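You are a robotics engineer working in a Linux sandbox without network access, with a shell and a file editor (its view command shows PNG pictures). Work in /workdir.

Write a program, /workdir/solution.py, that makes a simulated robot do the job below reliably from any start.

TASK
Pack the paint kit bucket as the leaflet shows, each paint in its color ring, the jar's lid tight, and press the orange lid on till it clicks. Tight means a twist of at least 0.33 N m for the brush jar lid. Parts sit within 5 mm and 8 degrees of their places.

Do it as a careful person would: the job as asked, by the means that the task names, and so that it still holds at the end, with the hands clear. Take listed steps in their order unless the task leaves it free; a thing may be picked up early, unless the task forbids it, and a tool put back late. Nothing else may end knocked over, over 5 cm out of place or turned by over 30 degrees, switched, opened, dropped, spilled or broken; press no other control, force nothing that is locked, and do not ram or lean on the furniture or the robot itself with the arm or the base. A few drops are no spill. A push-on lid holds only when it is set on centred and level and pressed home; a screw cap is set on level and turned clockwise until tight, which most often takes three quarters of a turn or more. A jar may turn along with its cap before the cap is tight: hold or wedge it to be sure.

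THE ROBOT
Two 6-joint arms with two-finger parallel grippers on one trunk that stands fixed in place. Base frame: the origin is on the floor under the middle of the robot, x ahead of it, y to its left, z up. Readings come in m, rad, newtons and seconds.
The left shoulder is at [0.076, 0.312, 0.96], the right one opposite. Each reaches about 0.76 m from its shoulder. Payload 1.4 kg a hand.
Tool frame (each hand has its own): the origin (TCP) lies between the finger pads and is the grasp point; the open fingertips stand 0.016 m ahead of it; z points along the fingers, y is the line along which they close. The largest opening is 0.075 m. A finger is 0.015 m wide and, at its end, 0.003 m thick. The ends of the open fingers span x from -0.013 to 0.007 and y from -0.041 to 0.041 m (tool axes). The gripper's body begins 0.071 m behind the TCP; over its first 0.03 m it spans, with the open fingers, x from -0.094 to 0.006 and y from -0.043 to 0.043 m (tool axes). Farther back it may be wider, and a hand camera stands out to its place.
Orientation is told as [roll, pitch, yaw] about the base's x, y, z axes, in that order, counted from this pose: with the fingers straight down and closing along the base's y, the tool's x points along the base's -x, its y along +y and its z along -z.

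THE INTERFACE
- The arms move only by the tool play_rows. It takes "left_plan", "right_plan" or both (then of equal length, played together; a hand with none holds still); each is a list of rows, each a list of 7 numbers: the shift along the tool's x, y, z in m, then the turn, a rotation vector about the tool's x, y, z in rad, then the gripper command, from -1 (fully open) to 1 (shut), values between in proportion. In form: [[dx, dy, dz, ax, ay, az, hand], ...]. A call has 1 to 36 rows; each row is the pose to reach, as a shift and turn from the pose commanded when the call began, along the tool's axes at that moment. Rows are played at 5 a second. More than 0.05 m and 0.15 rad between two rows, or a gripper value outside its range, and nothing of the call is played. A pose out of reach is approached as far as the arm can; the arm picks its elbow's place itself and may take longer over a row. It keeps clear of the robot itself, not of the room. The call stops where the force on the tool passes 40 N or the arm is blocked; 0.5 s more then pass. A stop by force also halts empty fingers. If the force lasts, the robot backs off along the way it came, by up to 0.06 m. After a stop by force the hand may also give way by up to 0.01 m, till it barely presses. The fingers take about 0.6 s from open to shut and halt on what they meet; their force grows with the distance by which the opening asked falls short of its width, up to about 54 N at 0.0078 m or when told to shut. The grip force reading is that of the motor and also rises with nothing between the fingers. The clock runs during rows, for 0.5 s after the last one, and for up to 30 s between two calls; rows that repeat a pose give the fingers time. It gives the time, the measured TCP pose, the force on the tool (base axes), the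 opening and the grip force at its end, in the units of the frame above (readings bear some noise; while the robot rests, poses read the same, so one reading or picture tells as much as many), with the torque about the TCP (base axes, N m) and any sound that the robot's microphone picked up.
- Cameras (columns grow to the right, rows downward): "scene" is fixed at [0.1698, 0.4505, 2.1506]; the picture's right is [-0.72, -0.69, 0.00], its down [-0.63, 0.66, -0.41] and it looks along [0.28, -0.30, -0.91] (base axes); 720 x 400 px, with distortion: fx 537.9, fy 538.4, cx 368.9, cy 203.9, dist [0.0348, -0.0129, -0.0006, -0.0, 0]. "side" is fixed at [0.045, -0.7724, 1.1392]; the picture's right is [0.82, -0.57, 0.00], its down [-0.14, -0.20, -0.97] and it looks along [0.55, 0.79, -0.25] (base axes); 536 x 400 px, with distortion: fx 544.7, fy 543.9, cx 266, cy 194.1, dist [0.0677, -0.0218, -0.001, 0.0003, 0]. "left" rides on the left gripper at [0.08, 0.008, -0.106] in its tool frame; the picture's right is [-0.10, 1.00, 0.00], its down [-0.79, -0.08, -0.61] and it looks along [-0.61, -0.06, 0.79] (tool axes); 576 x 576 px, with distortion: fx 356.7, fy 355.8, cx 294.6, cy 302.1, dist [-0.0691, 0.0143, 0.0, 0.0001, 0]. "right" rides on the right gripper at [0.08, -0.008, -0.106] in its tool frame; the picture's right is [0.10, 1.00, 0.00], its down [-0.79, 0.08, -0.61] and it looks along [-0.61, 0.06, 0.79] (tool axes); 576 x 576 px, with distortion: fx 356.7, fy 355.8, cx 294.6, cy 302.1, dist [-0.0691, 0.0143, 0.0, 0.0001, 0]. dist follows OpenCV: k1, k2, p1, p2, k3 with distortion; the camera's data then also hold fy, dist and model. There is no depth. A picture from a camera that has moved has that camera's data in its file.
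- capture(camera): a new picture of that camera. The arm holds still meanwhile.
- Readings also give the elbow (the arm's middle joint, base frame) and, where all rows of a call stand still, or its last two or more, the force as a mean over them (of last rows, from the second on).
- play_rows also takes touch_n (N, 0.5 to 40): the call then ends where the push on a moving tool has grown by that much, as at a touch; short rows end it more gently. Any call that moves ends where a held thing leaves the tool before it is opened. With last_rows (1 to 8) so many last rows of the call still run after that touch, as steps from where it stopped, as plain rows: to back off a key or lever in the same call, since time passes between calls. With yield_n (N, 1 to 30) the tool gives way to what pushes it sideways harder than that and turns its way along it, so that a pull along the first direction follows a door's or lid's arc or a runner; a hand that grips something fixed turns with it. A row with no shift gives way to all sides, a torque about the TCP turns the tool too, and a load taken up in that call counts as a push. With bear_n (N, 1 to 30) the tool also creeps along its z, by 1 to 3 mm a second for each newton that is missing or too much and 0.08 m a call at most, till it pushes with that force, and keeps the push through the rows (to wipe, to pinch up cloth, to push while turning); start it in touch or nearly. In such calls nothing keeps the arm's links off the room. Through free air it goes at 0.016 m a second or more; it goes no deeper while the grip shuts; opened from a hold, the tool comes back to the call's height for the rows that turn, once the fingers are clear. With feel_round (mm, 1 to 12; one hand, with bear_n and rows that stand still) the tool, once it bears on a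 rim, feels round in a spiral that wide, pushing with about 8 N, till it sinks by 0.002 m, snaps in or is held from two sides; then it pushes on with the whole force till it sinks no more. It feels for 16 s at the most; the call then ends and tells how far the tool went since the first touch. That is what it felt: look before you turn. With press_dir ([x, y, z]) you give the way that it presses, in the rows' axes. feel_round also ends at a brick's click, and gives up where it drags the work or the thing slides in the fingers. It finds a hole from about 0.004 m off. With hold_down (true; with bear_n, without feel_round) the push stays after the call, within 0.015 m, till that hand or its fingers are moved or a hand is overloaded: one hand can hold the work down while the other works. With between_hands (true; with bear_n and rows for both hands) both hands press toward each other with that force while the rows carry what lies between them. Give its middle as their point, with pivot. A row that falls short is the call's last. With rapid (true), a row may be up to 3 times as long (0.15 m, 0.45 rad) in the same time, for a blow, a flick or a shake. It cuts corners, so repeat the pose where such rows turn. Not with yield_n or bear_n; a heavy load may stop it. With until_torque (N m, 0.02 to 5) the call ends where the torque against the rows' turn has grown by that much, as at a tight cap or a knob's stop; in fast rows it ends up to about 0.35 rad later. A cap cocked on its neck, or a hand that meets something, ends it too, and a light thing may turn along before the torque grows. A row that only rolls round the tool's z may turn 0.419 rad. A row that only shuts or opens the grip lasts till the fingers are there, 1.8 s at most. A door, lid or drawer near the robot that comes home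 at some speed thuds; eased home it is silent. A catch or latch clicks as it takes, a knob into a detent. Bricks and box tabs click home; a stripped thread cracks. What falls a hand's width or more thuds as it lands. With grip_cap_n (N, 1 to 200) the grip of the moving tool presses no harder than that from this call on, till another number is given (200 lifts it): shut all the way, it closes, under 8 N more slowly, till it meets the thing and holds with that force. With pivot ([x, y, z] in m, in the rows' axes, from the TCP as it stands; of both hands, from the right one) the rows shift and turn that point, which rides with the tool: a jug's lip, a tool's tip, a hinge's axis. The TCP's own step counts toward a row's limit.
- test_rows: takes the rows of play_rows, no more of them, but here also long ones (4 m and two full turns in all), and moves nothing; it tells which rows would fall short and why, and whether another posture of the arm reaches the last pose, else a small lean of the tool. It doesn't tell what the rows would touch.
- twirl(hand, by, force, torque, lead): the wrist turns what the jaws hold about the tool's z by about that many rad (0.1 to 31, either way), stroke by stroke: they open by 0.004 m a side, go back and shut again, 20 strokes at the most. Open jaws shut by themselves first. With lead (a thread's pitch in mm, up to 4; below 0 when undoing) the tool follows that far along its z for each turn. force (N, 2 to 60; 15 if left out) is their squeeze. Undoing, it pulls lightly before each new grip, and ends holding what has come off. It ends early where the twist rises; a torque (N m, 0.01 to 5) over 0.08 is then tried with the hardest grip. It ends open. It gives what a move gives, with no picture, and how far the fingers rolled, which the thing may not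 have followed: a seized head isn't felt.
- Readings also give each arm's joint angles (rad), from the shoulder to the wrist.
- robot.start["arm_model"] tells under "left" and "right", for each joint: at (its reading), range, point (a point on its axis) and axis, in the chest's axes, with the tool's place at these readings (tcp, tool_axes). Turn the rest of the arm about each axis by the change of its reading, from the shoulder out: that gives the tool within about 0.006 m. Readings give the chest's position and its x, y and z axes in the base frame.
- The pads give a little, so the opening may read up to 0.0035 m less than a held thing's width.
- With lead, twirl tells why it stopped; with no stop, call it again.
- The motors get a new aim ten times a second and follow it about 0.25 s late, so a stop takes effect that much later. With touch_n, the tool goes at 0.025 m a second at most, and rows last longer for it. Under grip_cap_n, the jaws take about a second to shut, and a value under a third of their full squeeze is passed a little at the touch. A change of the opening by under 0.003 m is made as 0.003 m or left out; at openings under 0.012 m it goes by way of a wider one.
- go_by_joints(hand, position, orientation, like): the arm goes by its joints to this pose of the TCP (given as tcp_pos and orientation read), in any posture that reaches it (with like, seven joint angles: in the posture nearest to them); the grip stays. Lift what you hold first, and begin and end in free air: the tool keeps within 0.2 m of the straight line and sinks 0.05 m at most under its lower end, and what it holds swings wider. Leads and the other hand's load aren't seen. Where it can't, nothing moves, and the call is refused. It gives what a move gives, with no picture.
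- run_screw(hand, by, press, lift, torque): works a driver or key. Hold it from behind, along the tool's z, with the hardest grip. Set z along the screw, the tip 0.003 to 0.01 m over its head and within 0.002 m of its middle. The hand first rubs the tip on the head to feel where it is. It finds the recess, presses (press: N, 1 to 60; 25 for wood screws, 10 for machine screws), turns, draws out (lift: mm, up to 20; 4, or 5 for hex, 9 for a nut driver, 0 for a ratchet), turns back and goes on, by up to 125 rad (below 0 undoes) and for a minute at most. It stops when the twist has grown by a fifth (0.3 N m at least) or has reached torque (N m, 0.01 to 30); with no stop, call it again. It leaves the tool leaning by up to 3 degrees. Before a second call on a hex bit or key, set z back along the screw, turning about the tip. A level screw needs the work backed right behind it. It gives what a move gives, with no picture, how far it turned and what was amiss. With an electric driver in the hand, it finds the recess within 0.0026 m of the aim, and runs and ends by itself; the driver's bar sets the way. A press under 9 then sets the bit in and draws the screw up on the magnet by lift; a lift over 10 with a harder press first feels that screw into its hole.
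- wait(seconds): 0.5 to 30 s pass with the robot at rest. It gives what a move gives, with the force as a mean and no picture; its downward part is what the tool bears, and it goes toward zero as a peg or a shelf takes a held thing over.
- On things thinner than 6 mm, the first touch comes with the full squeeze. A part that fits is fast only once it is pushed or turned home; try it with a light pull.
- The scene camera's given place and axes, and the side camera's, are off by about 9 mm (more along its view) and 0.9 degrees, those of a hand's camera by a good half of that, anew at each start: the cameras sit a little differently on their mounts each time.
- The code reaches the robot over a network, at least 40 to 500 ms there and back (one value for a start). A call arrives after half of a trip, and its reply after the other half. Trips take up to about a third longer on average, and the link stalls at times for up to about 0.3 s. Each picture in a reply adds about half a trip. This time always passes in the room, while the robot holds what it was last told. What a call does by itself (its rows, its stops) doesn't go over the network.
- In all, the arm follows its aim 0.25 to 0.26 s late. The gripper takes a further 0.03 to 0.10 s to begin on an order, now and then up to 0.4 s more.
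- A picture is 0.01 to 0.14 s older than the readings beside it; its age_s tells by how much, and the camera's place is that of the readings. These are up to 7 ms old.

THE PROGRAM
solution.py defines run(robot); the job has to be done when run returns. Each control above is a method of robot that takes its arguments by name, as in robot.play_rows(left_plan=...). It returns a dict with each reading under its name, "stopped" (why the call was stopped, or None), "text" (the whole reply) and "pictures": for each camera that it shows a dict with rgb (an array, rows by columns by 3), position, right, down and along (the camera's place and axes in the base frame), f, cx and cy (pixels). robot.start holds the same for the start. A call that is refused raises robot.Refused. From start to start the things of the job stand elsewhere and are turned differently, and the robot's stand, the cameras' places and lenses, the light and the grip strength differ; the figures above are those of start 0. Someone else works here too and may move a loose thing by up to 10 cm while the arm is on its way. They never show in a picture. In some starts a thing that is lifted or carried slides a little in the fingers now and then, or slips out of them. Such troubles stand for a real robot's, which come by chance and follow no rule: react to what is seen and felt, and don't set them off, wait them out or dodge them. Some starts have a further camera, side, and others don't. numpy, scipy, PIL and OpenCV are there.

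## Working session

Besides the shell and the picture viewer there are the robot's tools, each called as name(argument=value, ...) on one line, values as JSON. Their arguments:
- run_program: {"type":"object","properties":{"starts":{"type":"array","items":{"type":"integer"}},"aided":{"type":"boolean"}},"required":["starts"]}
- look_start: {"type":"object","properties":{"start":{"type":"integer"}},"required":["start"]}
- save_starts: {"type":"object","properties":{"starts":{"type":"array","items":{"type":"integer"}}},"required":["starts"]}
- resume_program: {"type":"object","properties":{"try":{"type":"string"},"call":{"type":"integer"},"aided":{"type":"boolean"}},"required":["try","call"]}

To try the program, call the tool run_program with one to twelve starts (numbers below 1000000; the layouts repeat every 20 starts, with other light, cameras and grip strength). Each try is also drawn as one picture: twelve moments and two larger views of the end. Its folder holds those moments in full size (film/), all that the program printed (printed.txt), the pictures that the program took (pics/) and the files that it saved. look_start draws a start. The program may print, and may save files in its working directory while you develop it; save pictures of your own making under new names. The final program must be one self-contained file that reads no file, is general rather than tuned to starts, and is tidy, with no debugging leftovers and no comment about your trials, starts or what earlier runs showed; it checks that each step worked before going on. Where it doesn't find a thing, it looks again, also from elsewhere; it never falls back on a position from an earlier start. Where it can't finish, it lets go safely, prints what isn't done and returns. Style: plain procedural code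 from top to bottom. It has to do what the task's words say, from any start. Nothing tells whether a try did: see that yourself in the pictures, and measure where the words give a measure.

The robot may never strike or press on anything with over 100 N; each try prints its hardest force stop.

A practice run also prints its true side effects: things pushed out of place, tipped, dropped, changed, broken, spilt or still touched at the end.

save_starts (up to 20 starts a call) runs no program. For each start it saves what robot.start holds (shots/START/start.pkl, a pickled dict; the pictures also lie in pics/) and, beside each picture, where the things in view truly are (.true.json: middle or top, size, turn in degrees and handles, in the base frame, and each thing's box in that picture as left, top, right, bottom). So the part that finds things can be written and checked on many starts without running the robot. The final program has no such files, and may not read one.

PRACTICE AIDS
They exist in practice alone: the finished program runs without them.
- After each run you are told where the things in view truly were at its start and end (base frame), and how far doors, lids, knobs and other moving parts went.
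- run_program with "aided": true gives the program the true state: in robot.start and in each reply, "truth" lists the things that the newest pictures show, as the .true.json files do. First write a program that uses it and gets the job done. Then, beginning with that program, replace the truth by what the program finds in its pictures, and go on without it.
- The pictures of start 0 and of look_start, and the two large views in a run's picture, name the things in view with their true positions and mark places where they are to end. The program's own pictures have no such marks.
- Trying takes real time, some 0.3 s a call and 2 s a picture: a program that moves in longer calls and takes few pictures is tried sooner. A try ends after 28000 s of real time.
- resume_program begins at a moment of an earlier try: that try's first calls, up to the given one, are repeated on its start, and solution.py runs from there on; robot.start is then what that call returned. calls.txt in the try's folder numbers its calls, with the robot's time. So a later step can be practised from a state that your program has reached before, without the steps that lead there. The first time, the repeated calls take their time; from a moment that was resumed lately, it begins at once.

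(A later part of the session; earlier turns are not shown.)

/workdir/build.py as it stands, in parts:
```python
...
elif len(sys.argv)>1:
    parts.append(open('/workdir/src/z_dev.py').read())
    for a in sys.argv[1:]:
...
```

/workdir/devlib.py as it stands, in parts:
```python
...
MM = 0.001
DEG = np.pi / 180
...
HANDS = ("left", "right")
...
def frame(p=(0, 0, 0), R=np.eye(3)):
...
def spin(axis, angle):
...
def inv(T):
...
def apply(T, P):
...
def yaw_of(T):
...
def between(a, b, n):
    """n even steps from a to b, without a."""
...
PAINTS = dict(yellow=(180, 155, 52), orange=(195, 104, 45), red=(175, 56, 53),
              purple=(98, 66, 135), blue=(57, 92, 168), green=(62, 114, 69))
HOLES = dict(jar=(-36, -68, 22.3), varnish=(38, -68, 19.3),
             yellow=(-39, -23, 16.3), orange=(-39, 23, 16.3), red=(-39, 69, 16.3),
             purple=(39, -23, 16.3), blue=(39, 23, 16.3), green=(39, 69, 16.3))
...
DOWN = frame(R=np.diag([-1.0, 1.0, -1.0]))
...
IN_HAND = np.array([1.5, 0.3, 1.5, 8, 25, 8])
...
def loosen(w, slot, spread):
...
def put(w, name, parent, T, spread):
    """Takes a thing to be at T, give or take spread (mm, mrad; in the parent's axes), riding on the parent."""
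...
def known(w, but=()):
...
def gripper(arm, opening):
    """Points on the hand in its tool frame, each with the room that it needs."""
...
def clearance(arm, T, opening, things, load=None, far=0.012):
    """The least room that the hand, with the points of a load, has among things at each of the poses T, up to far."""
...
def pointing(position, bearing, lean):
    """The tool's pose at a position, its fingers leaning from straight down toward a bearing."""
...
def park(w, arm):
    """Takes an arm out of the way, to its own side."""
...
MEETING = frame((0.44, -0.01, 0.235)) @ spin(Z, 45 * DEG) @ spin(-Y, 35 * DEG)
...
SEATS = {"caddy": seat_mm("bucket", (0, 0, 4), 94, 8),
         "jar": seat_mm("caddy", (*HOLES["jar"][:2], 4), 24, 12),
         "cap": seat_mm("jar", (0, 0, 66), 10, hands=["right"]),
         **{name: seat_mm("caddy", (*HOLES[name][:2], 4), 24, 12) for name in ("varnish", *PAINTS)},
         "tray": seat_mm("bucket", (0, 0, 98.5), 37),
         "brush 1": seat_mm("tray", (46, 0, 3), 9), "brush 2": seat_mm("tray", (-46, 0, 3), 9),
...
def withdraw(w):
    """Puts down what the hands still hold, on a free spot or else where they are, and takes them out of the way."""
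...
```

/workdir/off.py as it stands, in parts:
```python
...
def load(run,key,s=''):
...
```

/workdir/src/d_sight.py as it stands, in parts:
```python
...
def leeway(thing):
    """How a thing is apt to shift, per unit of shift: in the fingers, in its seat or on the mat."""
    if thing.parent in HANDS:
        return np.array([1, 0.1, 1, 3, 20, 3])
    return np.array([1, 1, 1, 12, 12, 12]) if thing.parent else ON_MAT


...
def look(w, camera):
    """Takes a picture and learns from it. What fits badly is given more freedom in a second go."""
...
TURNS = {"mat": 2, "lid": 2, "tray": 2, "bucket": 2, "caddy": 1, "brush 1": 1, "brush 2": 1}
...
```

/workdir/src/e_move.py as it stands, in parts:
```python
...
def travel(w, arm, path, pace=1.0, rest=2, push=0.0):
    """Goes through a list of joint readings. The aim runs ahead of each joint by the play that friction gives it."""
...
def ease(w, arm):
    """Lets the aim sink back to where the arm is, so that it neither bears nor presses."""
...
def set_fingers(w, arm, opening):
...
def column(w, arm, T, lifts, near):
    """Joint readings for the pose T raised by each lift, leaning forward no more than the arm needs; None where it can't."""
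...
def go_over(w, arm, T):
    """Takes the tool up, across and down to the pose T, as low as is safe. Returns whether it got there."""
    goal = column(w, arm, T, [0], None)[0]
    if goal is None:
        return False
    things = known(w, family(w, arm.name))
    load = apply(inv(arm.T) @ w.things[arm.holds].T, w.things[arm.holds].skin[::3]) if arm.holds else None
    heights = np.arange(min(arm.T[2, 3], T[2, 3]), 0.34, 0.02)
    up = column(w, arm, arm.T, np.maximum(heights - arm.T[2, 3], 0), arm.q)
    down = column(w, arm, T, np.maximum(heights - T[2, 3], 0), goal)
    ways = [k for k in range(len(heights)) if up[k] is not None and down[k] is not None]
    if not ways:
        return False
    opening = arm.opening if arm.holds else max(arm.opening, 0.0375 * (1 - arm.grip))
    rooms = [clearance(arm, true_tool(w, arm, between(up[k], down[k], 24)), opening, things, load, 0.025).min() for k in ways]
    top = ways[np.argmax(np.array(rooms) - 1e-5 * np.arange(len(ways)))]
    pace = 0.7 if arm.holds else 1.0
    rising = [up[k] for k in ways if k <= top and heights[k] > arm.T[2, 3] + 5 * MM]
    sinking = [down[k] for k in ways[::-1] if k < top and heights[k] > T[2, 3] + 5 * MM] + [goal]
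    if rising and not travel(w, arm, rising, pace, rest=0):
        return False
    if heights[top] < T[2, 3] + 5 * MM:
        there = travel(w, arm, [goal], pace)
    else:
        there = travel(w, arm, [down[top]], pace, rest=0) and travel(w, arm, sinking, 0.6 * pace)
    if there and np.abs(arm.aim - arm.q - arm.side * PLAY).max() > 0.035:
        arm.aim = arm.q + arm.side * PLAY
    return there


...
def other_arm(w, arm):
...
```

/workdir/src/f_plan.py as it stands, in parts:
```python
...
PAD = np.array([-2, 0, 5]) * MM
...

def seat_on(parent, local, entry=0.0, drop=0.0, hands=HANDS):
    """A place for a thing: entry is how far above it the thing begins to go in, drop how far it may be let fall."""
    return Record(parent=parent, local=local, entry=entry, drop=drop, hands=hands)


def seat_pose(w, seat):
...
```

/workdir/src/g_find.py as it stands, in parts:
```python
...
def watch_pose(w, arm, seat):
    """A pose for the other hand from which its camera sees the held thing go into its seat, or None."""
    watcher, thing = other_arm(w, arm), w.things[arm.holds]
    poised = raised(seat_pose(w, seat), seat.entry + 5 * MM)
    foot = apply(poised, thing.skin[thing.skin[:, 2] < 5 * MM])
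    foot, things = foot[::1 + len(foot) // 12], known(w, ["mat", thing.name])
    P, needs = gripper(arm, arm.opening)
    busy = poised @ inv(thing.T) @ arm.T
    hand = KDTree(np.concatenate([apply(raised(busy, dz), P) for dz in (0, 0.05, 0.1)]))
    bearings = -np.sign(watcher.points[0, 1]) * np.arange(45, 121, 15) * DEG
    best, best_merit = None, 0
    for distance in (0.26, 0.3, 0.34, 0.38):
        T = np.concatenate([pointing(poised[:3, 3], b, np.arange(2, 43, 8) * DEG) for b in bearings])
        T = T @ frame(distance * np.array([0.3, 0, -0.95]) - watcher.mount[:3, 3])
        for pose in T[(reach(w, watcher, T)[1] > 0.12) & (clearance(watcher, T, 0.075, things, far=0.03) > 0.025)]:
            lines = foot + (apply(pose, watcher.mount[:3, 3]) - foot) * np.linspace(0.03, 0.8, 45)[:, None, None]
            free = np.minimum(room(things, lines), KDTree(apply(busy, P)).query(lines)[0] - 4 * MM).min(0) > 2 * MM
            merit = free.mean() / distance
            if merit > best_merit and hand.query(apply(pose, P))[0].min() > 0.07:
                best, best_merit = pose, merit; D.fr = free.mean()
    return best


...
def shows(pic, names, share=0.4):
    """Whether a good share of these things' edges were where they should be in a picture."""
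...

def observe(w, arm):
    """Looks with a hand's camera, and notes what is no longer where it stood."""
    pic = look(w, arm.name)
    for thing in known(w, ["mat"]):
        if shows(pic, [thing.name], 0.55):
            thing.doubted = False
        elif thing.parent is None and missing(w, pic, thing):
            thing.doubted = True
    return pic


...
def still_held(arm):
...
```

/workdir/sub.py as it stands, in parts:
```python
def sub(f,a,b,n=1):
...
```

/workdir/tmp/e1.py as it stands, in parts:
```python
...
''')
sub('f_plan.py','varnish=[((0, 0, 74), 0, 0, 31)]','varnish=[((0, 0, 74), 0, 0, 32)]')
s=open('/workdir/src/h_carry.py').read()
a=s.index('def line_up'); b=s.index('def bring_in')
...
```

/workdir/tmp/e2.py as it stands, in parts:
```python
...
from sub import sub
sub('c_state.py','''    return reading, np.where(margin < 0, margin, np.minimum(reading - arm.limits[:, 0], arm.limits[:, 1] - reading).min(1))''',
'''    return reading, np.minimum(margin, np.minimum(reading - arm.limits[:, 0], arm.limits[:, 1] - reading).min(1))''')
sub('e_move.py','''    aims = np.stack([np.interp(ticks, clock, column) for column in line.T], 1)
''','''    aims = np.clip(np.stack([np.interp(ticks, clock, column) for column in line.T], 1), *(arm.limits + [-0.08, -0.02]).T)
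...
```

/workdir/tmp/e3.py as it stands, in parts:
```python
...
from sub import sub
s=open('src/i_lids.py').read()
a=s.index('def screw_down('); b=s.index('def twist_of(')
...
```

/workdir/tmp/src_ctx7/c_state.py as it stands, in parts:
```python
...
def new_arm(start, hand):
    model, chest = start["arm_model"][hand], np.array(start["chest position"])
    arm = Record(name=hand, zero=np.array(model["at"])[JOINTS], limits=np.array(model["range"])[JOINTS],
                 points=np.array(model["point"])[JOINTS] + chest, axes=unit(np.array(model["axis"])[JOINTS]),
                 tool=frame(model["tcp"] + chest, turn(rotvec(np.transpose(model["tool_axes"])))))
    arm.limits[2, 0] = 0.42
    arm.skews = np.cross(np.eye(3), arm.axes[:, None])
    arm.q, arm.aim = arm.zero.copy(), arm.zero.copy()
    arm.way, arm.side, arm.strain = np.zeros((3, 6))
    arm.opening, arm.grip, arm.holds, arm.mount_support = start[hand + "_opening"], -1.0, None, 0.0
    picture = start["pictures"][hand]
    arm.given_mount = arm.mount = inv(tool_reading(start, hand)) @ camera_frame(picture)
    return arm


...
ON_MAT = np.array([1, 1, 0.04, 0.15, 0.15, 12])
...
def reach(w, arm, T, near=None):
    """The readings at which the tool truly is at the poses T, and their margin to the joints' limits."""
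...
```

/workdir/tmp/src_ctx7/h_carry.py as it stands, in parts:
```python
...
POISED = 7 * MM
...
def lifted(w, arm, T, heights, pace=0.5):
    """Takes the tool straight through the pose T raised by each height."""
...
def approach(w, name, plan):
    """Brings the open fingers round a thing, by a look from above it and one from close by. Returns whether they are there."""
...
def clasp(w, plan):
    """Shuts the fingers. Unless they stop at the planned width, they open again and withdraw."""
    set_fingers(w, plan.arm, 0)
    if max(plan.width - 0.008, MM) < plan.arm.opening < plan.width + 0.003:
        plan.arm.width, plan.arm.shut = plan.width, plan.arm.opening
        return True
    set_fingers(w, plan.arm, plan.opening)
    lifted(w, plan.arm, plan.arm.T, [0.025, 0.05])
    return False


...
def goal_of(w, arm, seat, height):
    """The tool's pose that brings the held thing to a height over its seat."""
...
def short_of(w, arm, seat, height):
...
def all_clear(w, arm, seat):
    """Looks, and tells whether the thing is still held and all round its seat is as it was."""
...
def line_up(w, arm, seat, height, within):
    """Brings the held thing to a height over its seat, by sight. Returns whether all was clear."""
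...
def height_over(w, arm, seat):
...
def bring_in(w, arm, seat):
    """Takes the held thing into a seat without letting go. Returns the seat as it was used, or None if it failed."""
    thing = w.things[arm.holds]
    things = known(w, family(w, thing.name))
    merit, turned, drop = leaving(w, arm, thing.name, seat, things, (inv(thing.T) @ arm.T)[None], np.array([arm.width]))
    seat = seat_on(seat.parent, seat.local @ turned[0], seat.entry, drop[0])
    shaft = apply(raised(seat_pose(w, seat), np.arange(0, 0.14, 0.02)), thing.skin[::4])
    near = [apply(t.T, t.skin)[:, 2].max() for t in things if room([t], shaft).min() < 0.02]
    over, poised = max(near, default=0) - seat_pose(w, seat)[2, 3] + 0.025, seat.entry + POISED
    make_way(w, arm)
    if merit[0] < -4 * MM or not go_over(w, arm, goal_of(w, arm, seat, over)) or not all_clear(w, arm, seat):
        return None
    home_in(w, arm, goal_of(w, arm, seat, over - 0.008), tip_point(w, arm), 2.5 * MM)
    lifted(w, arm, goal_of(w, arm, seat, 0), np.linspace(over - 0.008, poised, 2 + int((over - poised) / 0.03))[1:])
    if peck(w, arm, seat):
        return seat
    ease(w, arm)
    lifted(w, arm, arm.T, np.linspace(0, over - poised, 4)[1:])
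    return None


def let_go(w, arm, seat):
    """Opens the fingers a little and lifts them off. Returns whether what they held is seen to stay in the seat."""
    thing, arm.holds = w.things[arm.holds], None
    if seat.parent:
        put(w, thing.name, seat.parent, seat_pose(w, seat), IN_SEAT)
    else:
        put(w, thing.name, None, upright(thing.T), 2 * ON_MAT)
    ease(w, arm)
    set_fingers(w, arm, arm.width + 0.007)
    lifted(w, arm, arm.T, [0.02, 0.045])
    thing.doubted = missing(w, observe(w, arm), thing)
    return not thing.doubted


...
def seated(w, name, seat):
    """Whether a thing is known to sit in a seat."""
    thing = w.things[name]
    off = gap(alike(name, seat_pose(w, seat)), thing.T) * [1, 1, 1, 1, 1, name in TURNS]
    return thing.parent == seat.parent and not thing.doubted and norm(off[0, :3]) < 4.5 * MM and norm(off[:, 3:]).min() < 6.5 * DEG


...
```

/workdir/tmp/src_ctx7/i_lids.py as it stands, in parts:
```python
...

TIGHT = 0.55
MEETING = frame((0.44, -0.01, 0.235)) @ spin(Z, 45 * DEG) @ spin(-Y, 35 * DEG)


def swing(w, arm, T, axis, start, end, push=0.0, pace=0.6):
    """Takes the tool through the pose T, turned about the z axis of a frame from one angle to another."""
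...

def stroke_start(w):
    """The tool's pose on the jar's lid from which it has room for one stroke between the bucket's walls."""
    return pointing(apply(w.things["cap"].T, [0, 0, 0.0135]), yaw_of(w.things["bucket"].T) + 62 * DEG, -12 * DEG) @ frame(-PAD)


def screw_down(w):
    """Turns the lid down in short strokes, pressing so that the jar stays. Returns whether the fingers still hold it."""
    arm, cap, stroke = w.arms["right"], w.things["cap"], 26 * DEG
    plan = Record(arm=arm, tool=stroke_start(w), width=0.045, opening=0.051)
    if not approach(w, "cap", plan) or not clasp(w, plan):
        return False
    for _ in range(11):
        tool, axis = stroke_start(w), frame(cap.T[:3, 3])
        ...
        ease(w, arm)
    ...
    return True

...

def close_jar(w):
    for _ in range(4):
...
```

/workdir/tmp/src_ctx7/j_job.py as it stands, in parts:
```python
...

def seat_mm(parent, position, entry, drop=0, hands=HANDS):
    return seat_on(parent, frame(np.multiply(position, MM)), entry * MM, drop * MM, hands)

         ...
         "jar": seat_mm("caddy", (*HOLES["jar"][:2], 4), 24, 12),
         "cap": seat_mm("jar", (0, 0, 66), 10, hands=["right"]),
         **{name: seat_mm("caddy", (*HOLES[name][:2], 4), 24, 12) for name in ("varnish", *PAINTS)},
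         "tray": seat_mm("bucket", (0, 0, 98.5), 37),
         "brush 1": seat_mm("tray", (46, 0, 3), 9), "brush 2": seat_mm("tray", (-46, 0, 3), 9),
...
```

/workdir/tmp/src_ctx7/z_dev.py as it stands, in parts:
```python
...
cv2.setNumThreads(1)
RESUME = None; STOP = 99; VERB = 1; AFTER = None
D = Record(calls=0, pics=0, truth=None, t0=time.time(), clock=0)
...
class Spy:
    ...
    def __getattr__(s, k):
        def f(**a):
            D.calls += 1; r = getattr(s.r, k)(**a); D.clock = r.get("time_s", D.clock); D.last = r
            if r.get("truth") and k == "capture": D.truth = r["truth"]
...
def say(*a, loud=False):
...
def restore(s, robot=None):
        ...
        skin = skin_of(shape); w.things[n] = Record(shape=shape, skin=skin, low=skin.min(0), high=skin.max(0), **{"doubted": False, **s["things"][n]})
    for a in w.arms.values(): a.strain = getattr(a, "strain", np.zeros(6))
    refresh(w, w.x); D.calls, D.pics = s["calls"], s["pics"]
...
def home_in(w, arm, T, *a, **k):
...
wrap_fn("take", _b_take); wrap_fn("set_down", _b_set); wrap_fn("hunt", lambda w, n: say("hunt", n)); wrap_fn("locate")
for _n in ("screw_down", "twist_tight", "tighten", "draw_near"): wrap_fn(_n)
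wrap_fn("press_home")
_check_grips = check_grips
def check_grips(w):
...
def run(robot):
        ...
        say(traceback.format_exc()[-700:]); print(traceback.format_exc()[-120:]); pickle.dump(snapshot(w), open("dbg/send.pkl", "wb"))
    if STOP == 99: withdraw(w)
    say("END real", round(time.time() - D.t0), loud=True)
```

```bash
cd /workdir; python - <<'E'
from sub import sub
sub('g_find.py','; D.fr = free.mean()','')
sub('c_state.py','''arm.holds, arm.mount_support = start[hand + "_opening"], -1.0, None, 0.0
''','''arm.holds, arm.mount_support = start[hand + "_opening"], -1.0, None, 0.0
    arm.watches = False
''')
sub('z_dev.py','a.strain = getattr(a, "strain", np.zeros(6))','a.watches = getattr(a, "watches", False)')
sub('e_move.py','''    goal = column(w, arm, T, [0], None)[0]
''','''    goal, arm.watches = column(w, arm, T, [0], None)[0], False
''')
sub('f_plan.py','''def seat_on(parent, local, entry=0.0, drop=0.0, hands=HANDS):
    """A place for a thing: entry is how far above it the thing begins to go in, drop how far it may be let fall."""
    return Record(parent=parent, local=local, entry=entry, drop=drop, hands=hands)
''','''def seat_on(parent, local, entry=0.0, drop=0.0, hands=HANDS, hidden=False):
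    """A place for a thing.

    entry is how far above it the thing begins to go in, and drop how far it may be let fall.
    A hidden seat can't be seen by the hand that brings the thing.
    """
    return Record(parent=parent, local=local, entry=entry, drop=drop, hands=hands, hidden=hidden)
''')
sub('j_job.py','''def seat_mm(parent, position, entry, drop=0, hands=HANDS):
    return seat_on(parent, frame(np.multiply(position, MM)), entry * MM, drop * MM, hands)''','''def seat_mm(parent, position, entry, drop=0, **more):
    return seat_on(parent, frame(np.multiply(position, MM)), entry * MM, drop * MM, **more)''')
sub('j_job.py','hands=["right"])','hands=["right"], hidden=True)')
sub('j_job.py','(0, 0, 98.5), 37)','(0, 0, 98.5), 37, hidden=True)')
sub('h_carry.py','''    observe(w, arm)
    spot =''','''    for onlooker in (arm, other_arm(w, arm)):
        if onlooker is arm or onlooker.watches:
            observe(w, onlooker)
    spot =''')
sub('h_carry.py','''    seat = seat_on(seat.parent, seat.local @ turned[0], seat.entry, drop[0])
''','''    seat = seat_on(seat.parent, seat.local @ turned[0], seat.entry, drop[0], hidden=seat.hidden)
''')
sub('h_carry.py','''    if merit[0] < -4 * MM or not go_over(w, arm, goal_of(w, arm, seat, over)) or not all_clear(w, arm, seat):
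        return None
''','''    if merit[0] < -4 * MM or not go_over(w, arm, goal_of(w, arm, seat, over)):
        return None
    post = watch_pose(w, arm, seat) if seat.hidden else None
    if post is not None:
        other_arm(w, arm).watches = go_over(w, other_arm(w, arm), post)
    if not all_clear(w, arm, seat):
        return None
''')
sub('h_carry.py','''    set_fingers(w, arm, arm.width + 0.007)
''','''    set_fingers(w, arm, arm.width + (0.004 if seat.parent == "tray" else 0.007))
''')
sub('h_carry.py','''    set_fingers(w, plan.arm, 0)
    if max(''','''    ease(w, plan.arm)
    set_fingers(w, plan.arm, 0)
    if max(''')
sub('h_carry.py','''* [1, 1, 1, 1, 1, name in TURNS]
''','''* [1, 1, 1, 1, 1, name in TURNS] * (0.5 if name in HOLES else 1)
''')
sub('d_sight.py','''np.array([1, 1, 1, 12, 12, 12]) if thing.parent else ON_MAT''','''np.array([1, 1, 1, 12, 12, 12]) * (0.4 if thing.name in PAINTS else 1) if thing.parent else ON_MAT''')
E
cat > var/h_cap.py <<'E'
def wiggle(w, arm, seat, radius=3 * MM, pace=0.05):
    a = np.arange(1, 17) * np.pi / 4
    ring = np.c_[np.cos(a), np.sin(a), 0 * a] * (radius * np.minimum(a / 9, 1))[:, None]
    travel(w, arm, reach(w, arm, frame(ring) @ arm.T, arm.q)[0], pace)
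def tru(w):
    T = {e["name"]: np.array(e["centre"]) for e in (D.truth["things"] if isinstance(D.truth, dict) else D.truth)}
    return (T["brush jar lid"] - T["brush jar"]) * 1e3 if "brush jar" in T and "brush jar lid" in T else None
def peck(w, arm, seat):
    rng = np.random.default_rng(1)
    for k in range(20):
        a = k * 2.4; aside = np.r_[np.cos(a), np.sin(a), 0] * (0 if k < 8 else 2.2 * MM)
        aim = seat_on(seat.parent, frame(aside) @ seat.local)
        if not line_up(w, arm, aim, seat.entry + POISED, 1.2 * MM): say("NOTE unclear"); break
        t0 = tru(w); m0 = -short_of(w, arm, seat, 0)[:3] * 1e3
        lifted(w, arm, arm.T, [seat.entry - 0.009 - height_over(w, arm, seat)], 0.06); m1 = -short_of(w, arm, seat, 0)[:3] * 1e3
        o = f"NOTE k{k} est {m0} true {t0} -> {m1} F{w.reply['right_ft_force']}"
        if m1[2] > 6:
            look(w, "left"); o += f" true {tru(w)}"
            wiggle(w, arm, seat); o += f" WIG {-short_of(w, arm, seat, 0)[:3] * 1e3} F{w.reply['right_ft_force']}"
        say(o)
        ease(w, arm); lifted(w, arm, arm.T, [seat.entry + POISED - height_over(w, arm, seat)])
    raise RuntimeError("done")
E
python build.py dev VERB=1 STOP=17 "RESUME=('036_start7',16)" var/h_cap.py; cat build.py
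```

```text
import sys,glob
parts=[open(f).read().rstrip('\n') for f in sorted(glob.glob('/workdir/src/[a-y]_*.py'))]
open('/workdir/lib.py','w').write('\n\n\n'.join(parts)+'\n')
if len(sys.argv)>1 and sys.argv[1]=='final': open('/workdir/solution.py','w').write('\n\n\n'.join(parts)+'\n')
elif len(sys.argv)>1:
    parts.append(open('/workdir/src/z_dev.py').read())
    for a in sys.argv[1:]:
        if a.endswith('.py'): parts.append(open(a).read())
        elif '=' in a: parts.append(a)
    open('/workdir/solution.py','w').write('\n\n\n'.join(parts)+'\n')
```

resume_program(try="036_start7", call=226, aided=true)

```text
start 7: the program ran to its end; ended at 924 s after 191 calls; force stops 0; side effects: kit jar lid is still touched; picture: runs/037_start7/film.png
truly, at the start (base frame, m): paint caddy middle [0.505, -0.29, 0.791], turned -90.0 degrees; travel paint middle [0.455, 0.253, 0.79], turned -16.0 degrees; travel paint middle [0.525, 0.385, 0.79], turned 95.0 degrees; travel paint middle [0.455, 0.385, 0.79], turned -90.0 degrees; travel paint middle [0.525, 0.253, 0.79], turned 169.0 degrees; travel paint middle [0.455, 0.187, 0.79], turned 21.0 degrees; travel paint middle [0.455, 0.319, 0.79], turned -53.0 degrees; varnish bottle middle [0.525, 0.319, 0.79], turned -10.0 degrees; brush jar middle [0.525, 0.187, 0.787], turned -90.0 degrees; brush tray middle [0.68, -0.295, 0.766], turned -90.0 degrees; short foam brush middle [0.445, -0.01, 0.757], turned -90.0 degrees; sponge dauber middle [0.45, -0.14, 0.764], turned -90.0 degrees; short foam brush middle [0.5, -0.01, 0.757], turned -90.0 degrees; sponge dauber middle [0.515, -0.14, 0.764], turned -90.0 degrees; brush jar lid middle [0.455, 0.13, 0.757], turned -90.0 degrees; paint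 kit lid middle [0.665, 0.285, 0.768], turned -90.0 degrees
truly, at the end (base frame, m): paint caddy middle [0.456, -0.033, 0.795], turned -91.0 degrees; travel paint middle [0.455, 0.253, 0.79], turned -16.0 degrees; travel paint middle [0.525, 0.385, 0.79], turned 95.0 degrees; travel paint middle [0.455, 0.385, 0.79], turned -90.0 degrees; travel paint middle [0.525, 0.253, 0.79], turned 169.0 degrees; travel paint middle [0.455, 0.187, 0.79], turned 21.0 degrees; travel paint middle [0.455, 0.319, 0.79], turned -53.0 degrees; varnish bottle middle [0.525, 0.319, 0.79], turned -10.0 degrees; brush jar middle [0.419, -0.099, 0.795], turned 163.0 degrees; brush tray middle [0.68, -0.295, 0.766], turned -90.0 degrees; short foam brush middle [0.413, -0.325, 0.757], turned -90.0 degrees; sponge dauber middle [0.412, -0.171, 0.764], turned -90.0 degrees; short foam brush middle [0.456, -0.429, 0.757], turned -179.0 degrees; sponge dauber middle [0.414, 0.142, 0.764], turned -122.0 degrees; brush jar lid middle [0.466, -0.31, 0.764], turned -121.0 degrees; paint kit lid middle [0.665, 0.285, 0.768], turned -90.0 degrees
):
       ~~~~^^^^^^^^^^^^^^
  File "solution.py", line 2004, in peck
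    raise RuntimeError("done")
RuntimeError: done

[417 924s] END real 864
```

```bash
cd /workdir; ./lg 37 | grep -c look; ./lg 37 | grep NOTE | head -3 | cut -c1-200; sed -i 's/^def peck(w, arm, seat):/_peck = peck\ndef peck(w, arm, seat):\n    if seat.parent != "jar": return _peck(w, arm, seat)/; s/range(20)/range(14)/; s/k < 8/k < 4/' var/h_cap.py; python build.py dev VERB=1 STOP=17 "RESUME=('036_start10',16)" var/h_cap.py
```

```text
51
[242] NOTE k0 est [0.5 0.9 7.1] true [48. -213. -31.] -> [-0.2 0.4 -0.2] F[-1.5, 1.9, 9.0]
[246] NOTE k1 est [-0.4 0.5 4.9] true [47. -213. -33.] -> [-1.3 0.5 0. ] F[-1.9, 1.2, 8.2]
[253] NOTE k2 est [-0.2 0.5 7.2] true [47. -213. -31.] -> [-1. 0.2 -0.2] F[-3.2, -0.3, 10.0]
```

resume_program(try="036_start10", call=208, aided=true)

```text
start 10: the program ran to its end; ended at 826 s after 232 calls; force stops 0; side effects: kit jar lid is still touched; picture: runs/038_start10/film.png
truly, at the start (base frame, m): paint caddy middle [0.505, -0.29, 0.791], turned -90.0 degrees; travel paint middle [0.455, 0.253, 0.79], turned -16.0 degrees; travel paint middle [0.525, 0.385, 0.79], turned 95.0 degrees; travel paint middle [0.455, 0.385, 0.79], turned -90.0 degrees; travel paint middle [0.525, 0.253, 0.79], turned 169.0 degrees; travel paint middle [0.455, 0.187, 0.79], turned 21.0 degrees; travel paint middle [0.455, 0.319, 0.79], turned -53.0 degrees; varnish bottle middle [0.525, 0.319, 0.79], turned -10.0 degrees; brush jar middle [0.525, 0.187, 0.787], turned -90.0 degrees; brush tray middle [0.68, -0.295, 0.766], turned -90.0 degrees; short foam brush middle [0.445, -0.01, 0.757], turned -90.0 degrees; sponge dauber middle [0.45, -0.14, 0.764], turned -90.0 degrees; short foam brush middle [0.5, -0.01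, 0.757], turned -90.0 degrees; sponge dauber middle [0.515, -0.14, 0.764], turned -90.0 degrees; brush jar lid middle [0.455, 0.13, 0.757], turned -90.0 degrees; paint kit lid middle [0.665, 0.285, 0.768], turned -90.0 degrees
truly, at the end (base frame, m): paint caddy middle [0.443, -0.029, 0.795], turned -97.0 degrees; travel paint middle [0.455, 0.253, 0.79], turned -16.0 degrees; travel paint middle [0.525, 0.385, 0.79], turned 95.0 degrees; travel paint middle [0.455, 0.385, 0.79], turned -90.0 degrees; travel paint middle [0.525, 0.253, 0.79], turned 169.0 degrees; travel paint middle [0.455, 0.187, 0.79], turned 21.0 degrees; travel paint middle [0.455, 0.319, 0.79], turned -53.0 degrees; varnish bottle middle [0.525, 0.319, 0.79], turned -10.0 degrees; brush jar middle [0.399, -0.091, 0.804], turned 172.0 degrees; brush tray middle [0.68, -0.295, 0.766], turned -90.0 degrees; short foam brush middle [0.454, -0.424, 0.757], turned -179.0 degrees; sponge dauber middle [0.413, -0.393, 0.764], turned -91.0 degrees; short foam brush middle [0.412, -0.262, 0.757], turned -90.0 degrees; sponge dauber middle [0.418, 0.146, 0.764], turned -117.0 degrees; brush jar lid middle [0.4, -0.091, 0.841], turned 41.0 degrees; paint kit lid middle [0.665, 0.285, 0.768], turned -90.0 degrees
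):
       ~~~~^^^^^^^^^^^^^^
  File "solution.py", line 2006, in peck
    raise RuntimeError("done")
RuntimeError: done

[440 825s] END real 897
```

```bash
cd /workdir; ./lg 38 | head -22 | cut -c1-150;  ./lg 38 | grep NOTE | cut -c1-230
```

```text
[208] == STEP 16 pack cap real 291
[208] take cap at [581.9 -432.2 0. ] right merit 4.0 lean 10 bearing -120
[212] look 56 r all 0.76 | cap 0.93/44 err [7.7 -4.6 -3.8] tilt 0.0/0
[215] look 57 r all 0.86 | cap 0.89/53 err [7.7 -4.5 -3.7] tilt 0.0/0
[217] shut 43.9
[217] take -> True
[217] set cap w 43.9 on jar [430.2 -106.8 73.9]
[223] look 58 r all 0.64 | cap 0.68/38 err [-0.6 -0.3 2. ] rel tilt 5.9/6
[224] look 59 l all 0.79 | cap 1.00/17 err [-1.1 0.2 1.1] rel tilt 5.9/6
[226] look 60 r all 0.74 | cap 0.56/39 err [0.1 0. 0.2] rel tilt 0.3/1
[227] look 61 l all 0.77 | cap 0.65/17 err [-0. -0.3 1.2] rel tilt 0.3/1
[230] look 62 r all 0.77 | cap 0.56/39 err [0.3 0.2 0.5] rel tilt 0.5/1
[231] look 63 l all 0.77 | cap 0.65/17 err [0.5 0.2 1.3] rel tilt 0.6/1
[232] NOTE k0 est [0.1 0.4 17.3] true [0. 0. 52.] -> [0.1 0.4 3.2] F[0.3, 0.2, 1.7]
[235] look 64 r all 0.79 | cap 0.59/39 err [0.4 -0.3 1. ] rel tilt 0.7/1
[236] look 65 l all 0.76 | cap 0.82/17 err [0.6 -0.4 0.6] rel tilt 0.6/1
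[240] look 66 r all 0.78 | cap 0.61/38 err [0.3 0.5 1.2] rel tilt 0.7/1
[241] look 67 l all 0.78 | cap 0.82/17 err [0.4 0.6 0.9] rel tilt 0.7/1
[245] look 68 r all 0.78 | cap 0.56/39 err [0.8 0.4 0.7] rel tilt 0.9/1
[246] look 69 l all 0.78 | cap 0.59/17 err [0.9 0.5 0.5] rel tilt 0.9/1
[249] look 70 r all 0.77 | cap 0.56/39 err [0.7 0.2 1.2] rel tilt 1.1/1
[250] look 71 l all 0.76 | cap 0.75/16 err [0.9 0.3 1. ] rel tilt 1.0/2
[232] NOTE k0 est [0.1 0.4 17.3] true [0. 0. 52.] -> [0.1 0.4 3.2] F[0.3, 0.2, 1.7]
[251] NOTE k1 est [0.3 0.5 17. ] true [0. 0. 52.] -> [-0.8 0.1 1.1] F[0.4, 0.0, 3.6]
[256] NOTE k2 est [-0.1 0.3 11.8] true [1. -1. 36.] -> [-1. -0.4 3. ] F[0.7, -0.4, 1.1]
[266] NOTE k3 est [-0.1 0.5 17.4] true [1. -1. 37.] -> [-0.1 1.1 1.4] F[-0.4, -1.1, 2.0]
[276] NOTE k4 est [0.2 1.4 14.2] true [1. 0. 36.] -> [-0.1 1.7 3.1] F[0.0, -0.1, 1.2]
[294] NOTE k5 est [-1.4 -1. 17.8] true [0. -1. 36.] -> [-2.4 -1.5 1.8] F[-0.3, -0.9, 3.1]
[317] NOTE k6 est [-2.2 -3.6 1.7] true [0. -1. 37.] -> [-2.2 -3.6 1.8] F[1.3, 1.1, 9.9]
[334] NOTE k7 est [-1. 0.7 16.6] true [0. -1. 36.] -> [-1.5 0.8 1.9] F[0.5, -0.5, 3.1]
[343] NOTE k8 est [-0.5 -1.4 15.8] true [0. -1. 36.] -> [-1.2 -1.1 2.8] F[0.2, -0.9, 0.7]
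[362] NOTE k9 est [1. 1.4 15. ] true [-1. -2. 36.] -> [1. 1.4 1.8] F[0.7, -0.2, 3.5]
[383] NOTE k10 est [-2.4 -0.7 15.7] true [0. -1. 36.] -> [-2.4 -0.2 1.8] F[2.5, 2.2, 6.7]
[393] NOTE k11 est [1.8 -0.6 19.1] true [0. -2. 36.] -> [1.3 -0.4 1.7] F[-0.7, -0.3, 1.3]
[415] NOTE k12 est [-1.1 4.3 20.6] true [0. -1. 37.] -> [-2.2 4.7 0.6] F[3.5, 1.3, 7.8]
[438] NOTE k13 est [-0.7 -2. 15.1] true [1. -1. 36.] -> [-1.2 -1.8 7.3] F[-0.5, -1.2, 2.1] true [1. -1. 36.] WIG [0.2 -1.2 6. ] F[-5.2, -3.1, -0.7]
```

```bash
cd /workdir; cat > tmp/t4.py <<'E'
from off import *
for st in ('5','6','7','8','10'):
  w=load(36,16,st); arm=w.arms['right']
  things=known(w,['cap','jar','mat'])
  P=seat_pose(w,SEATS['cap']); yb=yaw_of(w.things['bucket'].T); print(st,P[:3,3]*1e3,yb/DEG)
  B=np.arange(30,76,5)
  for lean in (-15,-12,-9,-6,-3):
    T=np.array([pointing(apply(P,[0,0,0.0135]),yb+b*DEG,lean*DEG)@frame(-PAD) for b in B])
    m=reach(w,arm,T)[1]; c=clearance(arm,T,0.051,things)
    print(f'{lean:4d} ',' '.join(f'{x:5.2f}' for x in m),' | ',' '.join(f'{x*1e3:3.0f}' for x in c))
E
./r tmp/t4.py; ./lg 36 10 | awk '/STEP 16/,/STEP 17/' | cut -c1-110 | sed -n '12,42p'
```

```text
5 [ 426.7 -113.5   73.7] 1.4256064598639764
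 -15  -0.06 -0.05 -0.03 -0.01  0.01  0.04  0.07  0.10  0.14  0.18  |   -2  -1  -0   1   3   4   5   4   2   1
 -12   0.06  0.07  0.08  0.09  0.11  0.13  0.16  0.18  0.21  0.24  |   -2  -1   0   1   3   4   4   2   2   1
  -9   0.16  0.17  0.18  0.19  0.20  0.22  0.24  0.26  0.28  0.31  |   -2  -1  -0   1   3   4   3   2   1   0
  -6   0.26  0.26  0.27  0.28  0.29  0.30  0.32  0.33  0.35  0.37  |   -2  -2  -1   1   2   3   2   1   0  -0
  -3   0.35  0.36  0.36  0.36  0.37  0.38  0.39  0.40  0.41  0.43  |   -2  -2  -1  -0   2   2   1   0  -1  -1
6 [ 424.3 -104.7   74.6] -0.22845609199414932
 -15  -1.00 -1.00 -1.00 -1.00 -0.32 -0.22 -0.15 -0.10 -0.05  0.00  |   -1  -1   1   4   5   4   3   3   1  -0
 -12  -0.16 -0.15 -0.13 -0.11 -0.08 -0.05 -0.02  0.01  0.05  0.09  |    0   2   4   6   5   4   3   1   0  -0
  -9  -0.00  0.00  0.01  0.02  0.04  0.06  0.08  0.11  0.14  0.16  |    2   3   5   6   5   3   2   0  -0  -0
  -6   0.12  0.12  0.13  0.14  0.15  0.16  0.18  0.20  0.22  0.24  |    1   2   4   5   3   2   1  -1  -1  -1
  -3   0.22  0.23  0.23  0.24  0.24  0.25  0.26  0.28  0.29  0.30  |   -0   1   2   4   2   1  -1  -1  -1  -1
7 [ 425.4 -103.5   73.6] 0.267480429906738
 -15  -1.00 -0.29 -0.24 -0.19 -0.14 -0.10 -0.06 -0.01  0.03  0.08  |   -1  -1   1   5   5   4   3   2   1  -0
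 -12  -0.06 -0.05 -0.04 -0.02 -0.00  0.02  0.05  0.08  0.12  0.15  |    0   2   4   6   5   4   2   1   0  -1
  -9   0.07  0.07  0.08  0.09  0.11  0.13  0.15  0.17  0.20  0.22  |    2   3   4   6   4   3   2   0  -1  -1
  -6   0.18  0.18  0.19  0.20  0.21  0.22  0.24  0.25  0.27  0.29  |    1   2   3   5   3   2   1  -1  -1  -1
  -3   0.28  0.28  0.29  0.29  0.30  0.31  0.32  0.33  0.34  0.36  |   -1   1   2   4   2   1  -1  -1  -1  -1
8 [414.9 -89.6  74. ] -0.23286891584642885
 -15  -0.06 -0.06 -0.05 -0.04 -0.01  0.01  0.04  0.07  0.10  0.14  |   -1  -1   1   4   5   4   3   2   1  -0
 -12   0.06  0.06  0.07  0.08  0.09  0.11  0.13  0.16  0.19  0.22  |   -0   2   3   6   5   4   3   2   0  -1
  -9   0.17  0.17  0.17  0.18  0.19  0.21  0.22  0.24  0.26  0.29  |    2   3   5   6   5   3   2   1  -1  -1
  -6   0.26  0.27  0.27  0.28  0.28  0.29  0.31  0.32  0.34  0.35  |    1   2   3   5   4   2   1  -0  -1  -1
  -3   0.36  0.36  0.36  0.36  0.37  0.38  0.39  0.40  0.41  0.42  |   -0   1   2   4   2   1  -0  -1  -1  -1
10 [ 430.2 -106.8   73.9] -0.23941770136357168
 -15  -0.14 -0.13 -0.12 -0.09 -0.06 -0.03  0.01  0.04  0.08  0.12  |   -1  -1   0   3   6   6   5   3   2   1
 -12   0.01  0.01  0.02  0.04  0.06  0.08  0.10  0.13  0.16  0.20  |   -1   0   3   4   6   5   4   3   1   0
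  -9   0.12  0.13  0.13  0.14  0.16  0.17  0.19  0.22  0.24  0.27  |   -0   2   3   4   5   4   3   2   1  -0
  -6   0.23  0.23  0.23  0.24  0.25  0.26  0.28  0.29  0.31  0.33  |   -1   0   2   3   5   3   2   1  -0  -1
  -3   0.32  0.32  0.33  0.33  0.34  0.35  0.36  0.37  0.38  0.39  |   -1  -1   0   2   3   2   1  -0  -1  -1
[230] look 62 r all 0.74 | cap 0.58/38 err [-0.3 0.8 1.6] rel tilt 0.7/1
[234] look 63 r all 0.76 | cap 0.58/38 err [0.1 0.4 0.5] rel tilt 0.5/1
[236] look 64 r all 0.73 | cap 0.58/38 err [0.6 0.3 0.7] rel tilt 0.3/1
[239] look 65 r all 0.69 | cap 0.58/38 err [-0. 1.4 0.6] rel tilt 0.1/1
[239] lower True from [-0.5 0.5 17.7] to [-0.1 0.6 1.6] drop 0 Fz 0.9->5.2
[243] look 66 r all 0.75 | cap 0.60/47 err [0.8 1.4 0.1] rel tilt 0.5/0
[243] set_down -> True
[247] look 67 r all 0.77 | cap 0.59/44 err [0.8 1.3 0.1] rel tilt 0.5/0
[249] look 68 r all 0.66 | cap 0.53/47 err [0.8 1.3 0.2] rel tilt 0.4/0
[250] shut 43.8
[255] look 69 r all 0.65 | cap 0.55/49 err [0.8 1.5 0.2] rel tilt 0.1/0
[257] shut 43.9
[262] look 70 r all 0.63 | cap 0.56/50 err [0.8 1.5 0.2] rel tilt 0.1/0
[264] shut 43.9
[269] look 71 r all 0.65 | cap 0.56/48 err [0.7 1.6 0.1] rel tilt 0.3/0
[271] shut 43.8
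[276] look 72 r all 0.67 | cap 0.58/48 err [0.7 1.6 1.1] rel tilt 0.4/0
[278] shut 43.9
[283] look 73 r all 0.67 | cap 0.54/48 err [0.8 1.6 1. ] rel tilt 0.3/0
[285] shut 43.9
[290] look 74 r all 0.71 | cap 0.57/49 err [0.8 1.5 0.9] rel tilt 0.3/0
[292] shut 43.9
[297] look 75 r all 0.70 | cap 0.53/47 err [0.8 1.6 0.9] rel tilt 0.3/0
[299] shut 43.8
[304] look 76 r all 0.72 | cap 0.57/47 err [0.8 1.5 1.8] rel tilt 0.3/0
[307] shut 43.9
[312] look 77 r all 0.72 | cap 0.55/49 err [0.9 1.4 1.7] rel tilt 0.3/0
[314] shut 43.8
[319] look 78 r all 0.72 | cap 0.61/49 err [1. 1.4 1.6] rel tilt 0.3/0
[321] shut 43.8
[326] look 79 r all 0.71 | cap 0.57/51 err [1.1 1.5 1.5] rel tilt 0.5/0
```

```bash
cd /workdir; cat > tmp/t5.py <<'E'
from off import *
for st in ('6','10'):
  w=load(36,16,st); R=w.arms['right']; Lf=w.arms['left']
  for lean in (-12,-6,0,10):
    grasp=pointing([0,0,0.0775],62*DEG,lean*DEG)@frame(-PAD)
    turned=spin(Z,15*DEG+yaw_of(grasp@DOWN)); jar=MEETING@inv(turned)
    hold=jar@turned@pointing([0,0,0.024],-110*DEG,100*DEG)@frame(-PAD)
    A=np.arange(45,-136,-15); T=jar@spin(Z,A*DEG)@grasp; q,m=reach(w,R,T)
    tree=KDTree(apply(hold,gripper(Lf,0.042)[0][:-11])); P,needs=gripper(R,0.056)
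    d=[(tree.query(apply(t,P))[0]-np.maximum(needs,0)).min()*1e3 for t in T]
    if lean==-12: print('   ',' '.join(f'{a:5d}' for a in A),' left margin',reach(w,Lf,hold)[1]*100)
    print(lean,' '.join(f'{x:5.2f}' for x in m)); print('   ',' '.join(f'{x:5.0f}' for x in d))
E
./r tmp/t5.py;  ./lg 36 10 | awk '/STEP 16/,/STEP 17/' | cut -c1-110 | sed -n '43,56p'; grep -h tight runs/036_*/printed.txt
```

```text
       45    30    15     0   -15   -30   -45   -60   -75   -90  -105  -120  -135  left margin [57.5]
-12  0.22  0.14  0.10  0.09  0.13  0.20  0.29  0.41  0.53  0.57  0.28 -0.02 -0.32
        5     7    14    18    19    16    18    18    21    25    23    20    17
-6  0.39  0.34  0.31  0.31  0.33  0.37  0.43  0.50  0.57  0.52  0.25 -0.03 -0.32
       13    11    17    17    19    16    17    17    20    25    23    19    17
0  0.54  0.52  0.51  0.50  0.51  0.53  0.55  0.58  0.61  0.48  0.22 -0.06 -0.33
       18    17    16    17    19    17    17    17    20    24    23    19    16
10  0.77  0.79  0.80  0.80  0.79  0.77  0.73  0.69  0.65  0.41  0.15 -0.11 -0.37
       18    18    15    18    18    17    16    17    20    24    23    19    16
       45    30    15     0   -15   -30   -45   -60   -75   -90  -105  -120  -135  left margin [60.9]
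-12  0.30  0.23  0.19  0.18  0.22  0.28  0.37  0.48  0.60  0.54  0.26 -0.04 -0.35
        5     7    14    18    19    16    18    18    21    25    23    20    17
-6  0.44  0.40  0.38  0.38  0.40  0.44  0.50  0.57  0.64  0.50  0.22 -0.06 -0.35
       13    11    17    17    19    16    17    17    20    25    23    19    17
0  0.59  0.57  0.56  0.56  0.57  0.59  0.61  0.64  0.68  0.46  0.19 -0.08 -0.36
       18    17    16    17    19    17    17    17    20    24    23    19    16
10  0.81  0.83  0.85  0.85  0.84  0.82  0.79  0.76  0.64  0.38  0.12 -0.14 -0.41
       18    18    15    18    18    17    16    17    20    24    23    19    16
[328] shut 43.8
[328] screw_down -> True
[332] look 80 l all 0.83 | cap 0.96/43 err [0.5 0.2 -0. ] rel tilt 34.5/35
[338] shut 40.1
[347] twist_tight -> True
[351] tighten -> True
[351] set jar w 43.7 on caddy [434.6 -109.7 8. ]
[354] look 81 r all 0.81 | cap 0.47/36 err [0.3 -1. 1.2] rel tilt 9.2/9
[356] look 82 r all 0.68 | cap 0.53/36 err [-0.1 0.4 1.2] rel tilt 0.5/0
[358] look 83 r all 0.72 | cap 0.58/36 err [-0.4 0.2 0.6] rel tilt 0.2/0
[359] lower False from [-0.3 0. 30.8] to [2.2 0.6 20.4] drop 12 Fz 0.8->4.1
[362] look 84 r all 0.70 | cap 0.53/36 err [-0.7 0.1 0.9] rel tilt 0.4/0
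[365] look 85 r all 0.71 | cap 0.56/36 err [0. -0. 1.3] rel tilt 0.7/1
[369] look 86 r all 0.70 | cap 0.56/36 err [-0.7 0.2 1.1] rel tilt 0.6/1
the jar's lid is tight: 0.62 N m
the jar's lid is tight: 0.57 N m
the jar's lid is tight: 0.56 N m
    raise RuntimeError("the jar's lid is not tight")
RuntimeError: the jar's lid is not tight
the jar's lid is tight: 0.57 N m
```

```bash
cd /workdir; python - <<'E'
s=open('src/i_lids.py').read()
a=s.index('def stroke_start'); b=s.index('def close_jar')
new='''def stroke_start(w, arm):
    """The tool's pose on the jar's lid from which it has room for one stroke between the bucket's walls."""
    top, bearing = apply(w.things["cap"].T, [0, 0, 0.0135]), yaw_of(w.things["bucket"].T) + 60 * DEG
    starts, ends = (pointing(top, b, np.arange(-11, -2) * DEG) @ frame(-PAD) for b in (bearing, bearing - STROKE))
    return starts[np.minimum(reach(w, arm, ends)[1], 0.18).argmax()]


def screw_on(w):
    """Starts the lid on its thread in short strokes, pressing so that the jar stays. Returns whether the fingers hold it."""
    arm, cap = w.arms["right"], w.things["cap"]
    plan = Record(arm=arm, tool=stroke_start(w, arm), width=0.045, opening=0.051)
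    if not approach(w, "cap", plan) or not clasp(w, plan):
        return False
    for _ in range(3):
        tool, axis = stroke_start(w, arm), frame(cap.T[:3, 3])
        swing(w, arm, tool, axis, 0, -STROKE, push=13)
        ease(w, arm)
        set_fingers(w, arm, plan.opening)
        swing(w, arm, tool, axis, -STROKE, -4 * DEG)
        loosen(w, w.things["bucket"].slot, 1.5 * MM * ON_MAT)
        look(w, arm.name)
        home_in(w, arm, stroke_start(w, arm), PAD, 1.5 * MM)
        if not clasp(w, plan):
            return False
    return True


def twist_of(w, arm, axis):
    """The torque with which the hand turns clockwise about the z axis of a frame, as the motors tell it."""
    return np.array(w.reply[arm.name + "_torque"]) @ axis[:3, 2]


def hand_over(w, giver, taker):
    giver.holds, taker.holds = None, giver.holds
    put(w, taker.holds, taker.name, w.things[taker.holds].T, IN_HAND)


def regrip(w, right, left, start):
    """Lets go of the lid while the left hand holds the jar, and grips it again at the start of a stroke."""
    jar, grasp = w.things["jar"], inv(start.jar) @ start.tool
    ease(w, right)
    set_fingers(w, right, 0.06)
    turned = yaw_of(inv(start.jar) @ jar.T)
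    put(w, "jar", "right", jar.T @ spin(Z, -turned), IN_HAND)
    hand_over(w, right, left)
    swing(w, right, jar.T @ grasp, jar.T, turned, 0)
    for _ in range(3):
        look(w, "right")
        home_in(w, right, jar.T @ grasp, PAD, 2.5 * MM)
        set_fingers(w, right, 0)
        if still_held(right):
            hand_over(w, left, right)
            return
        set_fingers(w, right, 0.06)
    raise RuntimeError("the jar's lid could not be gripped again")


def twist_tight(w, right, left):
    """Turns the lid, stroke by stroke, while the left hand holds the jar. Returns whether the torque was reached."""
    jar = w.things["jar"]
    start = Record(jar=jar.T, tool=right.T)
    swing(w, right, right.T, jar.T, 0, -5 * DEG, pace=0.3)
    free = twist_of(w, right, jar.T)
    set_fingers(w, left, 0)
    left.width, left.shut = 0.042, 0.04
    for _ in range(7):
        torque, angle = 0, 0
        while angle < 80 and still_held(left) and still_held(right):
            step = 8 if torque < 0.2 else 3
            swing(w, right, right.T, jar.T, 0, -step * DEG, pace=0.3)
            torque, angle = twist_of(w, right, jar.T) - free, angle + step
            if torque > TIGHT:
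                print(f"the jar's lid is tight: {torque:.2f} N m")
                return True
        if not still_held(left):
            break
        regrip(w, right, left, start)
    return False


def tighten(w):
    """Lifts the jar by its lid to the other hand, which holds it for the twisting. Returns whether the lid is tight."""
    right, left, jar = w.arms["right"], w.arms["left"], w.things["jar"]
    put(w, "cap", "jar", jar.T @ frame(0.0645 * Z), 0.3 * ON_MAT)
    put(w, "jar", "right", jar.T, IN_HAND)
    right.holds, grasp = "jar", inv(jar.T) @ right.T
    if not lifted(w, right, right.T, between(0, 0.15, 6)):
        return False
    turned = spin(Z, 15 * DEG + yaw_of(grasp @ DOWN))
    if not travel(w, right, reach(w, right, MEETING @ inv(turned) @ grasp, right.q)[0], 0.6):
        return False
    hold = turned @ pointing([0, 0, 0.024], -110 * DEG, 100 * DEG) @ frame(-PAD)
    left.grip = -1.0
    tight = False
    if go_over(w, left, jar.T @ hold @ frame(-0.08 * Z)) and shows(look(w, "left"), ["jar"]):
        hold = jar.T @ hold
        home_in(w, left, hold @ frame(-0.06 * Z), within=2 * MM)
        travel(w, left, reach(w, left, hold @ frame(np.outer([-0.03, 0], Z)), left.q)[0], 0.5)
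        tight = twist_tight(w, right, left)
        ease(w, right)
        set_fingers(w, left, 0.075)
        travel(w, left, reach(w, left, hold @ frame(np.outer([-0.03, -0.09], Z)), left.q)[0], 0.7)
        loosen(w, jar.slot, IN_HAND * MM)
    else:
        put(w, "cap", "right", w.things["cap"].T, IN_HAND)
        put(w, "jar", "caddy", seat_pose(w, SEATS["jar"]), IN_HAND)
        right.holds = "cap"
    park(w, left)
    return tight


'''
s=s[:a]+new+s[b:]
s=s.replace('screw_down(w)','screw_on(w)').replace('TIGHT = 0.55\n','TIGHT = 0.55\nSTROKE = 24 * DEG\n')
open('src/i_lids.py','w').write(s)
from sub import sub
sub('z_dev.py','("screw_down", "twist_tight"','("screw_on", "regrip", "twist_tight"')
sub('/workdir/sm',"'screw_down',","'screw_on','regrip',")
sub('h_carry.py','''        aim = seat_on(seat.parent, frame(aside) @ seat.local)''','''        aim = seat_on(seat.parent, frame(aside * (0.55 if arm.holds == "cap" else 1)) @ seat.local)''')
sub('z_dev.py','''            D.calls += 1;''','''            if time.time() - D.t0 > LIMIT and not getattr(D, "over", 0): D.over = 1; raise TimeoutError("dev limit")
            D.calls += 1;''')
sub('z_dev.py','STOP = 99;','STOP = 99; LIMIT = 4200;')
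sub('z_dev.py','if STOP == 99: withdraw(w)','if STOP == 99 and not getattr(D, "over", 0): withdraw(w)')
sub('z_dev.py','''_check_grips = check_grips''','''_twist_of = twist_of
def twist_of(w, arm, axis):
    r = _twist_of(w, arm, axis); say(f"  twist {r:.2f} left {_twist_of(w, w.arms['left'], axis):.2f} F", np.array(w.reply["right_ft_force"]), np.array(w.reply["left_ft_force"]), f"yaw {yaw_of(inv(MEETING) @ arm.T @ DOWN) / DEG:.0f}"); return r
_check_grips = check_grips''')
E
python build.py dev VERB=1 STOP=17 "RESUME=('036_start10',16)"
```

```text
(no output)
```

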